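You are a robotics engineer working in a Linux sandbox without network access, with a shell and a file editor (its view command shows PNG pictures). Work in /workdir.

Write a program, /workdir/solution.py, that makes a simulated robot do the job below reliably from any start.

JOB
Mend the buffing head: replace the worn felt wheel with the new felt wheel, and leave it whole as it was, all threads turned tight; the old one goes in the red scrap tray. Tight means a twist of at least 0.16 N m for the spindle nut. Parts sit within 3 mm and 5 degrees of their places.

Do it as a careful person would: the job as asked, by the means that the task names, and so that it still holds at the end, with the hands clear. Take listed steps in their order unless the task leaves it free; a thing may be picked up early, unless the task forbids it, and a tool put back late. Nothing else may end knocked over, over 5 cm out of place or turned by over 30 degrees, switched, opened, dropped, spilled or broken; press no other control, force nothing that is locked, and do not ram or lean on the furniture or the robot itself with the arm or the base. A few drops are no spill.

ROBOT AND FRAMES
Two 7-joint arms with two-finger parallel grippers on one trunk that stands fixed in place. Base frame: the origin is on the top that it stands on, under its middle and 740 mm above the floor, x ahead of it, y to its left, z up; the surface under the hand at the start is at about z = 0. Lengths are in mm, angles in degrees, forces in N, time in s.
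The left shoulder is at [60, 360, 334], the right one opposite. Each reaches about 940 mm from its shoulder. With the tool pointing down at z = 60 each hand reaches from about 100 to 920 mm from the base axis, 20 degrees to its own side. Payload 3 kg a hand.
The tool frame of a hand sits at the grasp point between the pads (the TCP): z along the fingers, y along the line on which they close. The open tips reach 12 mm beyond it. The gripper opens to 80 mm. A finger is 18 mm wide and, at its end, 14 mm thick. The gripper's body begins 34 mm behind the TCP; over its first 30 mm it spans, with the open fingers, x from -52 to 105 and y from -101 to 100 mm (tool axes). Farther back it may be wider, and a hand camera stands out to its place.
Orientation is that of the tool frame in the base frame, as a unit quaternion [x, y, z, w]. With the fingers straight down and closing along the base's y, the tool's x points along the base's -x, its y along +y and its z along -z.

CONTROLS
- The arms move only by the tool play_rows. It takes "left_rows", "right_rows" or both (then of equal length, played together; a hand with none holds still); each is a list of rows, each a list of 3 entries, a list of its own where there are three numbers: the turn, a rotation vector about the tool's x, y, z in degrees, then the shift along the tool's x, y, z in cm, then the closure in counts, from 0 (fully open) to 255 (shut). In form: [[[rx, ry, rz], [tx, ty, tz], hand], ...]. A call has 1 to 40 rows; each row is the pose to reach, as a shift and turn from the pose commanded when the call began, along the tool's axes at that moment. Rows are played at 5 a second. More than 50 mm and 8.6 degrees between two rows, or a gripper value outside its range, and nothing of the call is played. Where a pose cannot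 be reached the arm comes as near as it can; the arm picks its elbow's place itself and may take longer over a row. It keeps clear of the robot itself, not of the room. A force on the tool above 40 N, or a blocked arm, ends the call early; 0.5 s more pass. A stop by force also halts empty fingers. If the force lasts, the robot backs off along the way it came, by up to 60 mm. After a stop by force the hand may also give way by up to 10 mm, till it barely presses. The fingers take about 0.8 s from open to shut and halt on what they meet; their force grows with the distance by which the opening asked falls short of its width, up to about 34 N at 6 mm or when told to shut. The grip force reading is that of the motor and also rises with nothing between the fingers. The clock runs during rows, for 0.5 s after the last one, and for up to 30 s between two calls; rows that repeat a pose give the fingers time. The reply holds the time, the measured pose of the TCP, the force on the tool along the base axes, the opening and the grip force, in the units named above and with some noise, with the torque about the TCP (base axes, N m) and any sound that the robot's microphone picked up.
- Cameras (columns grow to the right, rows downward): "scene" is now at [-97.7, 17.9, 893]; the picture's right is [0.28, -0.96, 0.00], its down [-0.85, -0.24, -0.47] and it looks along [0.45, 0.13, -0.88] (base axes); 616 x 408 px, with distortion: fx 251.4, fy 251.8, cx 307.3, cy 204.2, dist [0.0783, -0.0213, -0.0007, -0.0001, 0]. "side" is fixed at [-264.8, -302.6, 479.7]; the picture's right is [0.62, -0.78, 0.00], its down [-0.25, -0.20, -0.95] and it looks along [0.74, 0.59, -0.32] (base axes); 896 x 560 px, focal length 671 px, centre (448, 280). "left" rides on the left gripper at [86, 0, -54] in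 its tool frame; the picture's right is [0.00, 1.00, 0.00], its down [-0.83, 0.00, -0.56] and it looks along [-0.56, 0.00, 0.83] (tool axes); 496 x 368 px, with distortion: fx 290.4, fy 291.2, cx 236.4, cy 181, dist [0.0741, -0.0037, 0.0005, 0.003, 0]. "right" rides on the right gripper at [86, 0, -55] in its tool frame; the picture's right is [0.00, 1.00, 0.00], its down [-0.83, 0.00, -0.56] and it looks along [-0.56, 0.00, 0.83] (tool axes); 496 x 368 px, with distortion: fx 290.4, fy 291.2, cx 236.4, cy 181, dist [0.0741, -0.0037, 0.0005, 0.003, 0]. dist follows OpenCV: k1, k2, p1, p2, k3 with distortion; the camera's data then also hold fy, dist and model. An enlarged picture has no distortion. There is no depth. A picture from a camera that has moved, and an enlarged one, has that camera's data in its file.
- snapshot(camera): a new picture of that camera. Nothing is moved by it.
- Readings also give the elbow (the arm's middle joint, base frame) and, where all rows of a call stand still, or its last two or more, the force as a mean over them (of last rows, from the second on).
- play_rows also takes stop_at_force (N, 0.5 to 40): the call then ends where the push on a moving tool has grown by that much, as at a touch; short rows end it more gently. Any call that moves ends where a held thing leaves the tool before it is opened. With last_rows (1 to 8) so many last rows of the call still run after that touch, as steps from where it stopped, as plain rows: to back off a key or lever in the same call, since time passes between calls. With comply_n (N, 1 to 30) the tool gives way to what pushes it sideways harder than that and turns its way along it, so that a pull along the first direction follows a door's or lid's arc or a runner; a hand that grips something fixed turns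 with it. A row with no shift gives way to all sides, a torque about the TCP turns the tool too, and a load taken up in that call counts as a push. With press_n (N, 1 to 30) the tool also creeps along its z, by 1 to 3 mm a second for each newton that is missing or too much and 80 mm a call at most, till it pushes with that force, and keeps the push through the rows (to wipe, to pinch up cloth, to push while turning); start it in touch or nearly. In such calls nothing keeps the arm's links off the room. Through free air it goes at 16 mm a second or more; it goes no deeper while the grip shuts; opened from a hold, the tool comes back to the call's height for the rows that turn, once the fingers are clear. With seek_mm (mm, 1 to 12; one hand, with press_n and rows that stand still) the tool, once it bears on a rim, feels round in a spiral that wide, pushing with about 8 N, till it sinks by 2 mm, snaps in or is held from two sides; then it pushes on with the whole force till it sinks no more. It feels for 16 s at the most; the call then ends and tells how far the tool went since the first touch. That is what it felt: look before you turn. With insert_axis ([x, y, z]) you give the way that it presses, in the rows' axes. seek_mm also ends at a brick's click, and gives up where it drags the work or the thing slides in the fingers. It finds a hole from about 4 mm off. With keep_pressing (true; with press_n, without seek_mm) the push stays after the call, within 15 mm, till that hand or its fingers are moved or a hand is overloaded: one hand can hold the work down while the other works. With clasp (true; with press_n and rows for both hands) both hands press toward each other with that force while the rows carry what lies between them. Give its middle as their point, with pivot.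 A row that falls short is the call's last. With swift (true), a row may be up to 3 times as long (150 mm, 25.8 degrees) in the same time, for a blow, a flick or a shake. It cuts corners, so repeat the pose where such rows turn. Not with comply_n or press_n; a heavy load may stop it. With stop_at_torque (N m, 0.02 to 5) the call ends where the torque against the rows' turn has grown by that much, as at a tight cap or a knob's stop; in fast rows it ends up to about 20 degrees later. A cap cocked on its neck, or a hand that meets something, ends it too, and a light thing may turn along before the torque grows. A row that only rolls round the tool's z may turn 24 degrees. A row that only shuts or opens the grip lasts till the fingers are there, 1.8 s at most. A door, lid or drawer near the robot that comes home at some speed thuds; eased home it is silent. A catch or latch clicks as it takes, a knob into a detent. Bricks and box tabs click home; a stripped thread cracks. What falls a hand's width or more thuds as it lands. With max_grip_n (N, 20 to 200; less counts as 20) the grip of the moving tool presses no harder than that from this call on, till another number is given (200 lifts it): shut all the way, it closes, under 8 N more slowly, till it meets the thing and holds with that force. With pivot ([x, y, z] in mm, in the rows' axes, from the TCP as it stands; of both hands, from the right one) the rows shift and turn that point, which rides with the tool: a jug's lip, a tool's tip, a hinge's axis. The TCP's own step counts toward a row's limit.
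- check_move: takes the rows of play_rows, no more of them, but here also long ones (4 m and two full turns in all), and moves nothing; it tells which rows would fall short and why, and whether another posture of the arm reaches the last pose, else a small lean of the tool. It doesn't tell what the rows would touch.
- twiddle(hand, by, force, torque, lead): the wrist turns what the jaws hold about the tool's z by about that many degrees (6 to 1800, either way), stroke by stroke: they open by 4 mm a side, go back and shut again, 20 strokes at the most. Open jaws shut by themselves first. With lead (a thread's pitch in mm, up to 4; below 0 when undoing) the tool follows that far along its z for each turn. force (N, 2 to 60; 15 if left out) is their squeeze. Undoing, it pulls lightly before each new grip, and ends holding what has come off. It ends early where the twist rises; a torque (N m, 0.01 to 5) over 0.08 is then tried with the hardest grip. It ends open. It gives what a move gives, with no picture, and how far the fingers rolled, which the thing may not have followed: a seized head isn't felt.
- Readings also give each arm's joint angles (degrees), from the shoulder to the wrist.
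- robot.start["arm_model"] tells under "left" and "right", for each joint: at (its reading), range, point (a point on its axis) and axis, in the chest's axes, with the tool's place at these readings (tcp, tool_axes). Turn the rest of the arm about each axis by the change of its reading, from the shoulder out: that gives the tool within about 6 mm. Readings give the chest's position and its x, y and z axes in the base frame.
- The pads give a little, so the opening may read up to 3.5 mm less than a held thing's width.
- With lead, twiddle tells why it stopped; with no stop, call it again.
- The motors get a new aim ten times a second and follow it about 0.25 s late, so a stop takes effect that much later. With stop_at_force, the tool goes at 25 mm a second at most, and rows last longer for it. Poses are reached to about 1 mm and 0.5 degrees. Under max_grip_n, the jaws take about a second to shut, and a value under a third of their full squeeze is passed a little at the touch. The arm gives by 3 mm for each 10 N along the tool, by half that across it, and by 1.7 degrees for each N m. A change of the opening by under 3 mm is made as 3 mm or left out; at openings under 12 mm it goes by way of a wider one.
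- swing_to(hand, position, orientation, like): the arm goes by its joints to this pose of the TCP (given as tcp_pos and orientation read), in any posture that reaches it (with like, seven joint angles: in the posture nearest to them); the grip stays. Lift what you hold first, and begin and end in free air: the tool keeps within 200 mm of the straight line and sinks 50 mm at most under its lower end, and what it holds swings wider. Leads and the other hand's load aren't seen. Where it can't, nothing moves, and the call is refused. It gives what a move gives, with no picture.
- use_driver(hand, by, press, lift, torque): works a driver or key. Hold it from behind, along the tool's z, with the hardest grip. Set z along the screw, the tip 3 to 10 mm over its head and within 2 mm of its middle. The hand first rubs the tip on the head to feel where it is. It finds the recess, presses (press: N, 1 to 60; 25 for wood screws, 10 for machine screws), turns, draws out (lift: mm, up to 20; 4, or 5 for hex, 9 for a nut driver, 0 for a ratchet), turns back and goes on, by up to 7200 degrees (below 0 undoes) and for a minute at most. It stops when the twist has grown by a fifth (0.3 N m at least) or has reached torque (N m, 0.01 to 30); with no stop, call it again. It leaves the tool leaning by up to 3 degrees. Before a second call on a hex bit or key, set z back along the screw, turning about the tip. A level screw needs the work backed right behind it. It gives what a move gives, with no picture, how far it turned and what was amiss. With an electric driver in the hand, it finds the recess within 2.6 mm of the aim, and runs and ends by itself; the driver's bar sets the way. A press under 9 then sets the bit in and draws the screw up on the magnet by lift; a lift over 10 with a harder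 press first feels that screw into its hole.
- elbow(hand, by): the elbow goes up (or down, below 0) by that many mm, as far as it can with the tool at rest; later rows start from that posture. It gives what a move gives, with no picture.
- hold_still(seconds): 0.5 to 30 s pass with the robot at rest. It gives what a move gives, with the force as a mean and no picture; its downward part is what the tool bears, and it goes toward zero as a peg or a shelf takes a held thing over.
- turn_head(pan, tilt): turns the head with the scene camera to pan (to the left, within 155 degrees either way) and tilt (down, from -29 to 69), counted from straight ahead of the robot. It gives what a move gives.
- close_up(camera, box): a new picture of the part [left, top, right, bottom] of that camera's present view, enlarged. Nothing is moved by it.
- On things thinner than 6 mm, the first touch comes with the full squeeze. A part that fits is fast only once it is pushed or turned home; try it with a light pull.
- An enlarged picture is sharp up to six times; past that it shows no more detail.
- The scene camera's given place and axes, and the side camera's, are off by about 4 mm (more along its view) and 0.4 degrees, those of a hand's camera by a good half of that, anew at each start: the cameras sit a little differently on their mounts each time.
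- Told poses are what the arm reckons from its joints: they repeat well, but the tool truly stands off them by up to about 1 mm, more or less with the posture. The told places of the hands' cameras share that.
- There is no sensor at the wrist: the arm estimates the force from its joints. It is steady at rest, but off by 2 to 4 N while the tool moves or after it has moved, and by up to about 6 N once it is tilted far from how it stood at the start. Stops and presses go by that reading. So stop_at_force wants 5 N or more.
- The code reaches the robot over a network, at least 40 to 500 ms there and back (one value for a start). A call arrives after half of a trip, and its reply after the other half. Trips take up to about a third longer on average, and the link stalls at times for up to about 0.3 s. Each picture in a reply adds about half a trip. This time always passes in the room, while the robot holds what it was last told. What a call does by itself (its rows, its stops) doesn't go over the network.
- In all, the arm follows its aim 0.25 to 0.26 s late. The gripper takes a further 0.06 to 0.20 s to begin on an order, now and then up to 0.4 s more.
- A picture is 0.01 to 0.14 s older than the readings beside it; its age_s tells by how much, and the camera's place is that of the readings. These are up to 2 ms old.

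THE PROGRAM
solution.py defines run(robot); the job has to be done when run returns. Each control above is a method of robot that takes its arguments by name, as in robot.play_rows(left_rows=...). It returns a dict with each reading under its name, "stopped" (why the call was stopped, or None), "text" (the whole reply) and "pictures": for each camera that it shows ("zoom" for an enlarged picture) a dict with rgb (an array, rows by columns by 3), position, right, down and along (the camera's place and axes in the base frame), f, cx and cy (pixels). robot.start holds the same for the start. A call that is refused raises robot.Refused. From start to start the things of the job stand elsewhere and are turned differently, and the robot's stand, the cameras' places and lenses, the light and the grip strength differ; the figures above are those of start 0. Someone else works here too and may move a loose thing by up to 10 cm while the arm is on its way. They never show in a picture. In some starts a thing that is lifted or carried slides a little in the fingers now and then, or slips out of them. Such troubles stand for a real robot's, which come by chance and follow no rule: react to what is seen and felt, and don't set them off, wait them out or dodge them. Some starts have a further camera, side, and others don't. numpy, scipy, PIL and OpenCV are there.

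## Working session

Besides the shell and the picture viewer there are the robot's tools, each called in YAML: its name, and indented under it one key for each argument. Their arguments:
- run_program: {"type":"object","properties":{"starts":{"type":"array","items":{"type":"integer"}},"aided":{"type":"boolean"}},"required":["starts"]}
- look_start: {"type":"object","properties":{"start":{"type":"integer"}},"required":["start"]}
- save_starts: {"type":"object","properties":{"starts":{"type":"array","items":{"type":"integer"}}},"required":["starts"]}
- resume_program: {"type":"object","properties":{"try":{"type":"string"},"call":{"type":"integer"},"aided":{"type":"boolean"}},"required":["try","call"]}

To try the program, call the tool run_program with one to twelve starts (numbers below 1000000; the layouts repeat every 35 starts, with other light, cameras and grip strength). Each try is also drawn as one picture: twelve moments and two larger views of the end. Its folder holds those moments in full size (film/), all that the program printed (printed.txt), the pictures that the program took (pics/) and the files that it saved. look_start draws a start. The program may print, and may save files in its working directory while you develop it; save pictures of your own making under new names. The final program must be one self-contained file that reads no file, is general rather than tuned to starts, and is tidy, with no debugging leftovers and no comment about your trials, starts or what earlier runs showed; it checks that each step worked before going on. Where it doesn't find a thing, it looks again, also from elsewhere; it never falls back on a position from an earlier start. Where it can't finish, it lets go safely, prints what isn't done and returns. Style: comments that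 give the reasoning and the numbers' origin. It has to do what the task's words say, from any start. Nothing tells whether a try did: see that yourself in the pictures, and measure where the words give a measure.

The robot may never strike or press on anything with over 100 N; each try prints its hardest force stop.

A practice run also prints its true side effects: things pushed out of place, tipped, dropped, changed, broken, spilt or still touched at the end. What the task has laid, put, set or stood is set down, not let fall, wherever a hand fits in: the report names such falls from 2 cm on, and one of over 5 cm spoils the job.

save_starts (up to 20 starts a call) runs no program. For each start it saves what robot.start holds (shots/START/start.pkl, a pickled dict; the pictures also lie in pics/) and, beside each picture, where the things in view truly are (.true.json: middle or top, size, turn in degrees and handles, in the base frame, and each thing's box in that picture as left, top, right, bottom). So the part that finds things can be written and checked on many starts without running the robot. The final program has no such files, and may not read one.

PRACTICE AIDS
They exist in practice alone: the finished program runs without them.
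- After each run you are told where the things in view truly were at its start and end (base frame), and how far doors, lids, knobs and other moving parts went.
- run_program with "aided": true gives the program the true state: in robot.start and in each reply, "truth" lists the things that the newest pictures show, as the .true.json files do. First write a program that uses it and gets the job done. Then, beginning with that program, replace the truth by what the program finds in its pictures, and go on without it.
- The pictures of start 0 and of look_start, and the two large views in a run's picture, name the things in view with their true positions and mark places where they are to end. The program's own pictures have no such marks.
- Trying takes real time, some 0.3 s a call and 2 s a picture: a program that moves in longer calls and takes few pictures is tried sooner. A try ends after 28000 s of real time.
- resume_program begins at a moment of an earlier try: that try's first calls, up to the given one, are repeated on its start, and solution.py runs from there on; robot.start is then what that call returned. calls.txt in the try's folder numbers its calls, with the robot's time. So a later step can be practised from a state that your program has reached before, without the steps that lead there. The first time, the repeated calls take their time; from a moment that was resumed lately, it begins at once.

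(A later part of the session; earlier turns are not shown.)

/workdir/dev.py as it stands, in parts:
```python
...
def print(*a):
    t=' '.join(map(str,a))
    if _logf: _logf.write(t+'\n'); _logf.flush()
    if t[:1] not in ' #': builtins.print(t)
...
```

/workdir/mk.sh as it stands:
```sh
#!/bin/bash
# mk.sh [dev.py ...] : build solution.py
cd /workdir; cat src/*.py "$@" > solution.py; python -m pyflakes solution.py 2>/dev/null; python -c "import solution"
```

```bash
cd /workdir && sed -n 1,340p src/e_job.py
```

```text
# --------------------------------------------------------------------- the job

TRAVEL = 215.0    # TCP height at which a held part passes 20 over the spindle's tip
OVER_ALL = 300.0  # and at which the fingers pass over the leaflet
MOST_LEAN = 45.0  # with the fingertips on the bench, the plug box is then 4 over it
BACK_LEAN = -20.0  # leaning the other way, the camera is 15 over it
TRAY_LEAN = 28.0  # at 38 the plug box behind the palm would land on the tray's rim
HEAD_SCORE = 0.09  # clutter scores up to 0.05, the head from 0.14
STRAY_MATCH = 0.68  # corners of clutter match a fallen part by up to two thirds
DRAG = 40.0       # one pull: enough to get a part off the head's foot, or a finger in behind it
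ATTEMPTS = 6      # for each step
# Where a hand goes to look down on the bench, the two main places first.
LOOKOUTS = (("left", (400, 330)), ("right", (330, -40)), ("left", (330, 120)),
            ("left", (400, 520)), ("right", (400, -200)), ("right", (280, 160)))
X_AND_Y = np.eye(3)[:2]
WRIST = np.vstack([circle(58, 0, 8), circle(42, -42, 8), [[0, 0, -60]]])  # a joint's housing


def grip_point(base, yaw, lean):
    """The TCP for a grip on a part whose underside has its middle at 'base'.

    The fingers' lowest corner stays 2 above what the part lies on. A leaning hand
    stands 2 back, which puts the middle of its pads on the part's diameter.
    """
    tilt = np.radians(abs(lean))
    return base + (12 * np.cos(tilt) + 9 * np.sin(tilt) + 2) * UP + 2 * lean / LEAN * heading(yaw)


def hand_points(tcps, yaws, leans, opening):
    """Points on the hand's outside, for many poses."""
    outline = np.vstack([HAND_BODY, *finger_outlines(min(opening, 80))])
    return tcps[:, None] + outline @ attitude(yaws, leans).transpose(0, 2, 1)


class Job:
    def __init__(self, robot):
        self.robot = robot
        self.arms = {side: Arm(robot, side) for side in ("left", "right")}
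        self.arm = self.arms["left"]  # the one at work; the other stands aside
        self.bench = Bench()
        self.fallen = set()  # parts that may not lie flat
        # An arm's told pose is off by up to 1 with its posture. So each keeps one yaw
        # at the spindle, and its own measure of where the spindle stands.
        self.spindle_yaw, self.axis = {}, {}

    # ---- getting about

    def use(self, side):
        for other in self.arms.values():
            if other.side != side:
                self.stand_aside(other)
        self.arm = self.arms[side]

    def sides_for(self, point):
        """Both hands, first the one whose shoulder is nearer to a point."""
        return ("left", "right") if point[1] > 0 else ("right", "left")

    def stand_aside(self, arm):
        if np.linalg.norm(arm.tcp - arm.rest) > 20:
            self.travel(arm.rest, 0, 0, arm)

    def route(self, tcp, yaw, lean, arm):
        """Poses that rise as far as the things on the way ask, cross, and come down to a pose."""
        room, along = self.bench.room(), np.linspace(0, 1, 25)
        for level in (TRAVEL, 255, OVER_ALL):
            ends = [at_height(end, max(end[2], level)) for end in (arm.tcp, tcp)]
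            path = hand_points(np.linspace(*ends, len(along)), arm.yaw + along * (yaw - arm.yaw),
                               arm.lean + along * (lean - arm.lean), 80)
            if room(path).min() > 15:
                break
        return ([(ends[0], arm.yaw, arm.lean)] * bool(ends[0][2] > arm.tcp[2] + 3)
                + [(ends[1], yaw, lean)] + [(tcp, yaw, lean)] * bool(ends[1][2] > tcp[2]))

    def travel(self, tcp, yaw, lean, arm=None):
        arm = arm or self.arm
        for pose in self.route(tcp, yaw, lean, arm):
            if arm.tcp[2] > TRAVEL - 15:
                arm.raise_elbow()
            if not arm.move(*pose):
                raise Retry("the hand didn't get where it was sent")

    def rise(self):
        self.arm.move(at_height(self.arm.tcp, max(self.arm.tcp[2], TRAVEL)), step=25)

    def rate(self, side, lean, opening, bases, without):
        """For a grip at each of these places: yaws, and their merits (-inf where it won't do).

        Room round the hand and travel left in the joints count alike, up to 25 of each.
        """
        joints, room = self.arms[side].joints, self.bench.room(without, bases[:, 2].min())
        rolls = np.arange(joints.limits[6, 0] + 29, joints.limits[6, 1] - 20, 15)
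        yaws = joints.yaw_at(bases[:, None], rolls)
        tcps = grip_point(bases[:, None], yaws, lean).reshape(-1, 3)
        gap = room(hand_points(tcps, yaws.ravel(), lean, opening))
        merit = np.full(len(tcps), -np.inf)
        roomy = gap > 7
        if roomy.any():
            low, turns = tcps[roomy], yaws.ravel()[roomy]
            margin, wrists = joints.solve(low, turns, lean)
            high = np.column_stack([low[:, :2], np.full(len(low), TRAVEL)])
            margin = np.minimum(margin, joints.solve(high, turns, lean)[0])
            gap = np.minimum(gap[roomy], room(wrists[:, :, None] + WRIST).min(1))
            # The real arm gains about 15 mm over this model by swinging its elbow.
            merit[roomy] = np.where((margin > -15) & (gap > 7),
                                    np.minimum(gap, 25) + np.minimum(margin, 25), -np.inf)
        # Two arms need about 240 between a hand and the other one's shoulder or hand.
        other = next(arm for arm in self.arms.values() if arm.side != side)
        apart = np.min([np.linalg.norm(bases[:, :2] - point[:2], axis=1)
                        for point in (other.joints.shoulder, other.rest)], 0)
        crowding = np.maximum(260 - apart, 0)[:, None]
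        return yaws, merit.reshape(yaws.shape) - crowding - 0.03 * np.abs(rolls)

    def choose(self, side, lean, opening, bases, without, worth=0.0):
        """The best of these places and its yaw for a grip, as the robot confirms; else None.

        'worth' adds to the merits: one value for each place, or for each place and yaw.
        """
        yaws, merit = self.rate(side, lean, opening, bases, without)
        merit += np.reshape(worth, (len(bases) if np.ndim(worth) else 1, -1))
        for _ in range(12):
            best = np.unravel_index(merit.argmax(), merit.shape)
            if merit[best] == -np.inf:
                break
            self.use(side)
            base, yaw = bases[best[0]], yaws[best]
            tcp = grip_point(base, yaw, lean)
            route = self.route(at_height(tcp, TRAVEL), yaw, lean, self.arm)
            if self.arm.reaches(route + [(tcp, yaw, lean), route[-1]]):
                return base, yaw
            merit[np.linalg.norm(bases - base, axis=1) < 50] -= 5  # its neighbours may fail alike
            merit[best] = -np.inf
        return None

    # ---- looking

    def look(self):
        view = self.arm.snapshot()
        self.bench.update(view)
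        return view

    def look_from(self, side, xy):
        self.use(side)
        self.travel(at_height(xy, 330), 0, 35)
        return self.look()

    def look_over(self, point):
        """Look straight down on a point, or from as near as a hand gets with ease."""
        xy = np.clip(point[:2] + [39, 0], [280, -250], [500, 560])  # the TCP is 39 past the camera
        return self.look_from("left" if xy[1] > 120 else "right", xy)

    def lookouts(self):
        """The places to look from, the nearest first."""
        return sorted(LOOKOUTS, key=lambda each: np.linalg.norm(self.arm.tcp[:2] - each[1]))

    def survey(self, part):
        """Find the head, the tray and a loose part, and map the free bench."""
        bench, scene = self.bench, View(self.robot.start["pictures"]["scene"])
        xy, score = find_head(scene)
        bench.head = xy if score > HEAD_SCORE else None
        bench.loose[part] = None
        bench.update(scene)
        best = HEAD_SCORE
        for count, lookout in enumerate(LOOKOUTS, 1):
            xy, score = find_head(self.look_from(*lookout))
            if score > best:
                bench.head, best = xy, score
            places = {"head": bench.head, "tray": bench.tray, part.name: bench.loose[part]}
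            missing = [name for name, place in places.items() if place is None]
            if count >= 2 and not missing:
                return bench.fit_foot()
        raise Stuck("not found: " + ", ".join(missing))

    def inspect(self, part, point):
        """How a part lies near this point, from an enlarged picture; None if it isn't there."""
        view = self.look_over(point)
        corners = view.pixels(point + block((-65, 65), (-65, 65), (0,)))
        box = np.array([corners.min(0), corners.max(0)], int).clip(0, view.rgb.shape[1::-1])
        if np.ptp(box, axis=0).min() > 40:
            view = self.arm.close_up(box.ravel().tolist())
        stray = self.bench.stray(view, part, distance_map(point) < 45)
        return stray if stray.match > STRAY_MATCH else None

    def search(self, part):
        """How a part lies, wherever it is. Each likely spot is checked from straight above."""
        bench, unchecked = self.bench, np.ones(GRID.shape[:2], bool)
        for lookout in [None] + self.lookouts():
            view = self.look_from(*lookout) if lookout else self.look()
            guess = bench.stray(view, part, unchecked)
            likely = bench.loose.setdefault(part), guess.middle if guess.match > 0.4 else None
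            for point in likely:
                if point is not None and unchecked[cell_of(point)]:
                    stray = self.inspect(part, point)
                    if stray:
                        bench.loose[part] = bench.base_under(stray.middle)
                        return stray
                    unchecked &= distance_map(point) > 25
        raise Retry("it is nowhere to be seen")

    def find(self, part):
        """Where a loose part lies flat. One that may have fallen is put to rights first."""
        if part in self.fallen or self.bench.loose.get(part) is None:
            stray = self.search(part)
            for _ in range(ATTEMPTS):
                settled = not stray.on_rim and (stray.free or self.bench.in_tray(stray.middle))
                if settled or not (self.regrip(part, stray) or self.drag(part, stray)):
                    break
                stray = self.search(part)
            self.fallen.discard(part)
        return self.bench.loose[part]

    def find_tray(self):
        for lookout in self.lookouts():
            if self.bench.tray is None:
                self.look_from(*lookout)
        if self.bench.tray is None:
            raise Stuck("the tray is nowhere to be seen")

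    def shows(self, view, part, top):
        """Whether its top face shows there. The spindle may hide a third of it."""
        return face_share(view, part, (top - part.height * UP)[None])[0] > 0.4

    def pose_in_jaws(self, part):
        """The middle of the held part's top face, and its pitch about the closing line."""
        arm = self.arm
        top = arm.tcp - grip_point(-part.height * UP, arm.yaw, arm.lean)
        closing = arm.axes[:, 1]
        top, pitch, _ = fit_rings(arm.close_up(arm.jaws_box), part, top,
                                  [heading(arm.yaw), UP, closing], [7, 8, 0], closing, 18)
        return top, pitch

    # ---- on the bench

    def pick(self, part, base, yaw, lean):
        """Take a part from the bench. It is looked at again from above and from close by."""
        arm = self.arm
        arm.set_jaws(part.opening)
        self.travel(at_height(base, TRAVEL), yaw, lean)
        self.look()
        seen = self.bench.loose[part]
        if seen is None or np.linalg.norm(seen - base) > 10:
            return  # it has been moved, so the grip is planned anew
        arm.move(grip_point(seen, yaw, lean) + 40 * UP, yaw, lean, step=30)
        view = arm.snapshot()
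        top, _, _ = fit_rings(view, part, seen + part.height * UP, X_AND_Y, [7, 7])
        if not self.shows(view, part, top):
            self.rise()
            self.look()
            return
        self.grab(part, top - part.height * UP, yaw, lean)

    def grab(self, part, base, yaw, lean):
        """The last of the way down, slowly; then grip and lift."""
        arm, tcp = self.arm, grip_point(base, yaw, lean)
        if not (arm.move(tcp + 20 * UP, yaw, lean, step=10, guard=10)
                and arm.move(tcp, yaw, lean, step=5, guard=10)):
            raise Retry("the fingers met something on the way down")
        arm.grip(part)
        self.bench.loose.pop(part, None)
        self.bench.free |= distance_map(base) < part.radius + 10
        self.rise()

    def regrip(self, part, stray):
        """Grip a fallen part as it lies and park it; False if no grip fits.

        One that stands on its rim is set down turned by 45. It then drops onto its
        face: even the collar, the stoutest, does so from 34 on.
        """
        base = self.bench.base_under(stray.middle)
        leans = [(lean, lean) for lean in (0, 20, LEAN, BACK_LEAN)]  # to grip and to park
        if stray.on_rim:
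            base[2] += max(part.radius - 14, 0)  # for pads at its middle
            leans = [(0, MOST_LEAN), (MOST_LEAN, 0), (BACK_LEAN, BACK_LEAN + MOST_LEAN)]
        for (lean, then), side in itertools.product(leans, self.sides_for(base)):
            yaws, _ = self.rate(side, lean, part.opening, base[None], part)
            # The jaws have to close square to the axis of one on its rim, within 11.
            askew = stray.on_rim & (np.abs(heading(yaws) @ stray.axis) < 0.98)
            plan = self.choose(side, lean, part.opening, base[None], part,
                               np.where(askew, -np.inf, 0))
            if plan:
                self.arm.set_jaws(part.opening)
                self.travel(at_height(base, TRAVEL), plan[1], lean)
                self.arm.move(grip_point(*plan, lean) + 70 * UP, step=30)
                self.grab(part, *plan, lean)
                self.park(part, then, part.side, part.lean)
                return True
        return False

    def plan_drag(self, part, stray, top):
        """The way to pull, and the place, yaw and lean for the fingertips; else None."""
        base = self.bench.base_under(stray.middle)
        # One on its rim goes along its axis only, or it would roll off.
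        ways = np.array([stray.axis, -stray.axis]) if stray.on_rim else circle(1, count=12)
        path = base + DRAG * np.multiply.outer([0, 0.5, 1, 2], ways)
        space = self.bench.room(part, base[2])(path[:, :, None])
        passable = space[1:3].min(0) > np.minimum(space[0], part.radius) - 3
        # Toward open bench, away from the head, and toward the robot, away from the leaflet.
        from_head = np.linalg.norm(path[..., :2] - self.bench.head, axis=-1)
        worth = (np.minimum(space, 50) + 0.3 * (from_head - path[..., 0]))[2:].sum(0)
        ways = [ways[i] for i in np.argsort(-worth) if passable[i]][:6]
        offsets = np.vstack([0 * UP, circle(0.6 * (not stray.on_rim), count=8)])
        starts = base + top * UP + part.radius * offsets
        leans = 20, 40, BACK_LEAN, 55, 0  # on top of a part, the hand can lean past MOST_LEAN
        for way, lean, side in itertools.product(ways, leans, self.sides_for(base)):
            _, at_end = self.rate(side, lean, 0, starts + DRAG * way, part)
            at_end -= 60 * (offsets @ way)[:, None]  # held near its front, it may rear up and jam
            plan = at_end.max() > -np.inf and self.choose(side, lean, 0, starts, part, at_end)
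            if plan:
                return way, *plan, lean
        return None

    def drag(self, part, stray):
        """Pull a part toward the open with the shut fingertips on its top; False if there's no way.

        That needs far less room than a grip, and the pads hold better than the mat does.
        """
        plan = self.plan_drag(part, stray, 2 * part.radius if stray.on_rim else part.height)
        if not plan:
            return False
        way, start, yaw, lean = plan
        arm, tcp = self.arm, grip_point(start, yaw, lean)
        arm.set_jaws(0)
        self.travel(at_height(tcp, TRAVEL), yaw, lean)
        arm.move(tcp + 60 * UP, step=30)
        if not arm.move(tcp - 9 * UP, step=4, guard=6):
            arm.move(arm.tcp - 2 * UP)  # the arm's give turns this into 5 to 8 N
            arm.move(arm.tcp + DRAG * way, step=3, guard=12)
            self.bench.loose[part] = self.bench.base_under(stray.middle + arm.tcp - tcp)
        self.rise()
        arm.set_jaws(80)
        return True

    def fetch(self, part, side, lean):
        """Get a loose part into this hand. If it lies awkwardly, another grip moves it first."""
        for _ in range(ATTEMPTS):
            base = self.find(part)
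            for grip in dict.fromkeys([(side, lean), *itertools.product(self.arms, (0, 20, LEAN))]):
                plan = self.choose(*grip, part.opening, base[None], part)
                if plan:
```

```bash
cd /workdir && sed -n 340,660p src/e_job.py
```

```text
                if plan:
                    self.pick(part, *plan, grip[1])
                    break
            else:
                stray = self.search(part)
                self.fallen.add(part)
                if not self.regrip(part, stray):
                    self.drag(part, stray)
            if self.arm.load:
                if grip == (side, lean):
                    return
                self.park(part, grip[1], side, lean)
        raise Stuck("no hand gets at it")

    def set_down(self, part, base, lean):
        """Lower the held part till it touches, and only then let go."""
        arm, yaw = self.arm, self.arm.yaw
        tcp = grip_point(base, yaw, lean)
        arm.move(tcp + 45 * UP, yaw, lean, step=30)
        arm.move(tcp - 5 * UP, step=5, guard=6)
        if arm.tcp[2] > tcp[2] + 17:  # more than a slide or a tilt in the jaws can explain
            raise Retry("something is in the way under it")
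        arm.release(part)
        self.bench.loose[part] = base
        self.rise()
        self.look()

    def park(self, part, lean, next_side, next_lean):
        """Set the held part on free bench, where the next grip can take it up again."""
        arm = self.arm
        for _ in range(ATTEMPTS):
            spots = np.insert(GRID[::12, ::12].reshape(-1, 2), 2, 0, axis=1)
            space = self.bench.room()(spots[:, None]) - part.radius
            # Away from the other parts, which need room for a leaning hand, yet a short carry.
            apart = np.min([np.linalg.norm(spots - base, axis=1) for _, base in self.bench.placed()]
                           + [np.full(len(spots), 130)], 0)
            worth = 0.5 * apart + 0.5 * np.minimum(space, 45) - 0.08 * np.linalg.norm(
                spots[:, :2] - self.bench.head, axis=1)
            order = [i for i in np.argsort(-worth)
                     if space[i] > 18 and not self.bench.in_tray(spots[i])][:150]
            spots, worth = spots[order], worth[order]
            if order and (next_side != arm.side or abs(next_lean - lean) > 5):
                worth += 2 * self.rate(next_side, next_lean, part.opening, spots, None)[1].max(1)
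            plan = order and self.choose(arm.side, lean, part.opening, spots, None, worth)
            if not plan:
                break
            spot, yaw = plan
            self.travel(at_height(spot, TRAVEL), yaw, lean)
            self.look()
            room = self.bench.room()
            hand = hand_points(grip_point(spot, yaw, lean)[None], [yaw], lean, 2 * part.radius + 14)
            if room(spot[None]) > part.radius + 8 and room(hand)[0] > 4:
                return self.set_down(part, spot, lean)
        raise Stuck("there is no free place to put it")

    def tray_spots(self):
        """Places for a wheel on the tray's floor, and their worth: the middle is best."""
        spots = self.bench.tray_points(np.linspace(-20, 20, 5), (-10, 0, 10), TRAY_FLOOR)
        return spots, -0.15 * np.linalg.norm(spots - spots.mean(0), axis=1)

    def scrap(self):
        """Set the held wheel into the tray. False if this hand can't reach in, or it is gone."""
        arm = self.arm
        lean = min(arm.lean, TRAY_LEAN)
        for _ in range(ATTEMPTS):
            if self.bench.tray is None:
                return False
            spots, worth = self.tray_spots()
            plan = self.choose(arm.side, lean, WORN.opening, spots + 3 * UP, None, worth)
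            if not plan:
                return False
            spot, yaw = at_height(plan[0], TRAY_FLOOR), plan[1]
            # Stop 90 short, so that the wheel doesn't hide the tray from the camera.
            before = self.bench.tray[0]
            self.travel(at_height(spot + 90 * heading(yaw) * (lean > 10), TRAVEL), yaw, lean)
            self.look()
            if self.bench.tray is not None and np.linalg.norm(self.bench.tray[0] - before) < 5:
                self.travel(at_height(spot, TRAVEL), yaw, lean)
                self.set_down(WORN, spot, lean)
                return True
        raise Stuck("the tray doesn't stay put")

    # ---- at the spindle

    def over_spindle(self, part):
        side = part.side
        self.use(side)
        if side not in self.axis:
            lowest = WORN if part.lean else MOP
            base = at_height(self.bench.head, lowest.seat)
            plan = self.choose(side, part.lean, lowest.opening, base[None], STACK)
            if not plan:
                raise Stuck(f"the {side} hand has no room at the spindle")
            self.spindle_yaw[side] = plan[1]
        yaw = self.spindle_yaw[side]
        tcp = grip_point(at_height(self.axis.get(side, self.bench.head), 0), yaw, part.lean)
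        self.travel(at_height(tcp, TRAVEL), yaw, part.lean)

    def seen_on_spindle(self, part):
        """The middle of the part's underside if it is uppermost on the spindle, else None."""
        self.over_spindle(part)
        self.arm.set_jaws(part.opening)
        view = self.arm.snapshot()
        if part.side not in self.axis:
            home = at_height(self.bench.head, part.seat + part.height)
            top, _, _ = fit_rings(view, part, home, X_AND_Y, [5, 5] if self.axis else [10, 10])
            if not self.shows(view, part, top):
                raise Retry("it isn't to be seen on the spindle")
            self.axis[part.side] = self.bench.head = top[:2]
        else:
            midway = at_height(self.axis[part.side], (part.seat + TIP) / 2 + part.height)
            top, _, _ = fit_rings(view, part, midway, [UP], [(TIP - part.seat) / 2 + 2])
        return top - part.height * UP if self.shows(view, part, top) else None

    def reach_round(self, part, base):
        """Bring the open jaws down round a part on the spindle."""
        arm, yaw = self.arm, self.spindle_yaw[part.side]
        if base[2] < part.seat + part.slack:  # heights seen from above are rough; its seat is exact
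            base = at_height(base, max(part.seat, base[2] if part is NUT else 0))
        tcp = grip_point(base, yaw, part.lean)
        for above in (20, 0):
            if not arm.move(tcp + above * UP, yaw, part.lean, step=5, guard=10):
                raise Retry("the fingers met something on the way down")

    def slide(self, z, slack):
        """Run the held part along the spindle to this TCP height; True if it got within 'slack'.

        Where it binds, the chamfers push it toward the axis: ease off and follow that push.
        """
        arm = self.arm
        goal = at_height(arm.tcp, z)
        sense, unloaded = np.sign(z - arm.tcp[2]), arm.force
        for guard in (8, 9, 11, 13, 16):
            if arm.move(goal + sense * UP, step=5, guard=guard) or sense * (z - arm.tcp[2]) < slack:
                return True
            push = at_height(arm.force - unloaded, 0)
            goal = at_height(arm.tcp + push / max(np.linalg.norm(push), 3), z)
            arm.move(at_height(goal, arm.tcp[2] - 2 * sense), step=5)
        return False

    def unscrew(self, base):
        """Undo the nut till it is in the jaws. One call makes 2.5 of the 6 turns."""
        arm = self.arm
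        for _ in range(ATTEMPTS):
            self.reach_round(NUT, base)
            arm.twiddle(by=-1800, lead=-PITCH)
            if arm.holds(NUT):
                arm.load = NUT
                return
            base = self.seen_on_spindle(NUT)
            if base is None:
                raise Retry("it is no longer on the spindle")
        raise Stuck("it doesn't come off")

    def tighten(self):
        """Run the nut down till the twist stops it on its seat.

        0.27 N m leaves room over the 0.16 asked for the reading's noise of 0.07.
        """
        arm, stopped = self.arm, False
        for _ in range(ATTEMPTS):
            reply = arm.twiddle(by=1800, lead=PITCH, torque=0.27)
            arm.load = None
            stopped = "twist" in (reply["stopped"] or "")
            base = self.seen_on_spindle(NUT)
            if base is None:
                raise Retry("it is no longer on the spindle")
            if stopped and base[2] < NUT.seat + 1:
                return
            self.reach_round(NUT, base)
        raise Stuck("it doesn't run down to its seat")

    # ---- the steps. Each starts with empty hands and looks for itself where its part is.

    def take_off(self, part):
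        if self.bench.loose.get(part) is None:
            base = self.seen_on_spindle(part)
            if base is not None:
                self.bench.loose.pop(part, None)
                if part is NUT:
                    self.unscrew(base)
                else:
                    self.reach_round(part, base)
                    self.arm.grip(part)
                if not self.slide(TRAVEL - 10, 3):
                    self.arm.release(part)
                    raise Retry("it sticks on the spindle")
                if part is not WORN:
                    self.park(part, part.lean, part.side, part.lean)
                elif not self.scrap():
                    self.park(part, self.arm.lean, "right", 0)
        self.find(part)

    def put_in_tray(self, part):
        """A tray close to the left shoulder may be in reach of the right hand only."""
        self.find_tray()
        if not self.bench.in_tray(self.find(part)):
            self.find_tray()
            spots, worth = self.tray_spots()
            grips = [("left", TRAY_LEAN), ("right", 0), ("right", TRAY_LEAN)]
            grip = next((grip for grip in grips
                         if self.choose(*grip, part.opening, spots + 3 * UP, part, worth)), None)
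            if grip is None:
                raise Stuck("no hand reaches into the tray")
            self.fetch(part, *grip)
            if not (self.scrap() and self.bench.in_tray(self.find(part))):
                raise Retry("it isn't seen in the tray")

    def check_tray(self, part):
        """Things may have been moved meanwhile, so only a fresh look counts."""
        self.bench.loose[part] = None
        self.put_in_tray(part)

    def put_on(self, part):
        base = None if self.bench.loose.get(part) is not None else self.seen_on_spindle(part)
        if base is None:
            self.fetch(part, part.side, part.lean)
            self.thread(part)
        else:
            self.bench.loose.pop(part, None)
            self.reach_round(part, base)
            self.arm.grip(part)
            if part is not NUT:
                self.slide(self.arm.tcp[2] - base[2] + part.seat - 1, part.slack)
        if part is NUT:
            return self.tighten()
        self.arm.release(part)
        base = self.seen_on_spindle(part)
        if base is None or base[2] > part.seat + part.slack:
            raise Retry("it isn't seen on its seat")

    def thread(self, part):
        """Bring the held part over the spindle, as it truly sits in the jaws, and down."""
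        arm, axis = self.arm, self.axis[part.side]
        # The nut only sinks as far as the thread's first turn, 7 under the tip.
        seat = TIP - 7 if part is NUT else part.seat
        for _ in range(2):
            self.over_spindle(part)
            yaw = self.spindle_yaw[part.side]
            top, pitch = self.pose_in_jaws(part)
            if abs(pitch) > 5:
                raise Retry("it has tipped in the jaws")
            lean = arm.lean - pitch * (abs(pitch) > 1.5)  # less than that is the fit's own error
            level = attitude(yaw, lean) @ arm.axes.T
            held = level @ (top - arm.tcp) - part.height * UP  # from the TCP to its underside
            for above in (9, 3):  # the joints' 0.7 of play stays put once they run one way
                arm.move(at_height(axis, TIP + above) - held, yaw, lean, step=5)
            if self.slide(seat - held[2] - 1, part.slack):
                return
            arm.move(at_height(arm.tcp, TRAVEL), step=5, guard=20)
        raise Retry("it doesn't go down the spindle")

    def step(self, action, part):
        for _ in range(ATTEMPTS):
            try:
                return action(part)
            except Retry as trouble:
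                print(f"{part.name}: {trouble}; trying again")
                self.free_hand(part)
        raise Stuck("too many attempts failed")

    def free_hand(self, part):
        """After a mishap: set down what is still held, and get the hand up and clear."""
        arm = self.arm
        self.fallen.add(part)
        for _ in range(ATTEMPTS):
            if arm.load and arm.holds(arm.load):
                with contextlib.suppress(Retry):
                    self.rise()
                    return self.park(part, arm.lean, part.side, part.lean)
        if arm.load and arm.holds(arm.load):
            raise Stuck("it can't be set down")
        arm.set_jaws(part.opening)
        self.rise()
        self.bench.loose.setdefault(part)
        self.look()

    def withdraw(self):
        """Leave both hands empty and clear. A part that is still held is lowered till it rests."""
        arm = self.arm
        try:
            if arm.load:
                part = arm.load
                arm.move(grip_point(at_height(arm.tcp, -5), arm.yaw, arm.lean), step=5, guard=6)
                arm.release(part)
            self.stand_aside(arm)
        except (Retry, self.robot.Refused) as trouble:
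            print(f"The {arm.side} hand isn't clear: {trouble}")


def run(robot):
    job = Job(robot)
    steps = [("find", job.survey, NEW),
             *[("take off", job.take_off, part) for part in (NUT, FLANGE, MOP, COLLAR, WORN)],
             ("scrap", job.put_in_tray, WORN),
             *[("fit", job.put_on, part) for part in (NEW, COLLAR, MOP, FLANGE, NUT)],
             ("check on", job.check_tray, WORN)]
    try:
        while steps:
            job.step(*steps[0][1:])
            steps.pop(0)
        print("The new wheel is on, the nut is tight and the worn wheel lies in the tray.")
    except (Stuck, robot.Refused) as trouble:
        print(f"Stopped at the {steps[0][2].name}: {trouble}.")
        print("Not done: " + "; ".join(f"{verb} the {part.name}" for verb, _, part in steps) + ".")
    job.withdraw()
```

```bash
cd /workdir && ./mk.sh && cat t21.py && time python t16.py | grep -v ' OK '
```

```text
from t14 import *
import time
for run,P,p in (('runs/020_start1425',WORN,[396,327]),('runs/020_start1421',MOP,[409,123]),('runs/019_start789',WORN,[410,323])):
    if '1421' in run: continue
    job=mkjob(run); b=job.bench; job.use=lambda s:None; job.route=lambda *a:[0]
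    for a in job.arms.values(): a.reaches=lambda r:True
    t=time.time(); print(job.plan_drag(P,Stray(1,at_height(p,0),UP,False),P.height),time.time()-t)
572 spindl STUCK [[60, 100]]
644 spacer STUCK [[52, -87]]
644 spacer STUCK [[43, 84]]
789 worn f STUCK [[45, 113]]
789 spacer STUCK [[45, 55]]
789 spacer STUCK [[-63, 17]]
864 worn f long [[16, 120], ([16, 160], 0, 0), ([-4, 126], 20, 1), ([16, 160], 20, 1), ([-4, 126], 20, 1), ([16, 160], 20, 1), ([-4, 126], 20, 1)]
900 spacer STUCK [[27, 68]]
936 spacer STUCK [[52, -87]]
real	1m46.601s
user	2m41.228s
sys	0m34.568s
```

```bash
cd /workdir && python -c "
L=[17,21,30,0,3,6,9,12,15,24,27,33, 1,4,7,10,13,16,19,22,25,28,31,34, 2,5,8,11,14,18,20,23,26,29,32,17]
S=[35*(600+37*i)+l for i,l in enumerate(L)]
print(S[:12]);print(S[12:24]);print(S[24:])"; cat mk.sh sm.sh; cat off.py; cp solution.py old/solution_clean1.py
```

```text
[21017, 22316, 23620, 24885, 26183, 27481, 28779, 30077, 31375, 32679, 33977, 35278]
[36541, 37839, 39137, 40435, 41733, 43031, 44329, 45627, 46925, 48223, 49521, 50819]
[52082, 53380, 54678, 55976, 57274, 58573, 59870, 61168, 62466, 63764, 65062, 66342]
#!/bin/bash
# mk.sh [dev.py ...] : build solution.py
cd /workdir; cat src/*.py "$@" > solution.py; python -m pyflakes solution.py 2>/dev/null; python -c "import solution"
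#!/bin/bash
# summary of runs
for d in "$@"; do echo "== $d"; grep -E 'FIT.*dof[23]|again|heard|Stopped|None$|TEXT|END|Error|slide|STOP' $d/log.txt | grep -v 'row 1$' | awk '/slide/{sl=1} /FIT|again|END/{sl=0} {if($0~/STOP/){if(sl&&$0~/changed by/)printf "[stop]"; } else if($0!~/slide/) print}' | cut -c1-170; done
# offline helpers: rebuild views from a run's pictures
import json,glob,os,sys,pickle,re
exec(''.join(open(f).read() for f in sorted(glob.glob('/workdir/src/*.py'))))
def load(f):
    p=json.load(open(f[:-4]+'.json')); p={k:(np.array(v) if isinstance(v,list) else v) for k,v in p.items()}; p['rgb']=np.ascontiguousarray(cv2.imread(f)[:,:,::-1]); return p
PARTS={'nut':NUT,'flange':FLANGE,'mop':MOP,'collar':COLLAR,'worn':WORN,'new':NEW}
def cam_axes(p): return np.array([p['right'],p['down'],p['along']]).T
class Off:
    def __init__(s,run,start):
        s.d=run; st=pickle.load(open(f'/workdir/shots/{start}/start.pkl','rb')); s.arms={}
        class R: pass
        r=R(); r.start=st
        for side in('left','right'):
            a=Arm(r,side); p=st['pictures'][side]
            a.rel=cam_axes(p).T@a.axes; a.off=a.axes.T@(p['position']-a.tcp); s.arms[side]=a
    def view(s,name,side,opening):
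        p=load(f'{s.d}/pics/{name}.png'); a=s.arms[side]
        a.axes=cam_axes(p)@a.rel; a.tcp=p['position']-a.axes@a.off; a.opening=opening
        a.lean=np.degrees(np.arctan2(a.axes[2,0],-a.axes[2,2])); a.yaw=np.degrees(np.arctan2(-a.axes[0,1],a.axes[1,1]))
        return a,a.view(p)
def draw(view,curves,scale=2,gamma=.6):
    im=cv2.resize((255*(view.rgb/255)**gamma).astype(np.uint8)[:,:,::-1],None,fx=scale,fy=scale,interpolation=cv2.INTER_CUBIC)
    for P,c in curves:
        for u,v in (view.pixels(P)+.5)*scale-.5: cv2.circle(im,(int(u*16),int(v*16)),24,c,-1,cv2.LINE_AA,4)
    return im
def rings(view,part,top,pitch=0,axis=UP):
    return top+Rotation.from_rotvec(pitch*axis,degrees=True).apply(visible_edges(part,view.eye-top)[0])
```

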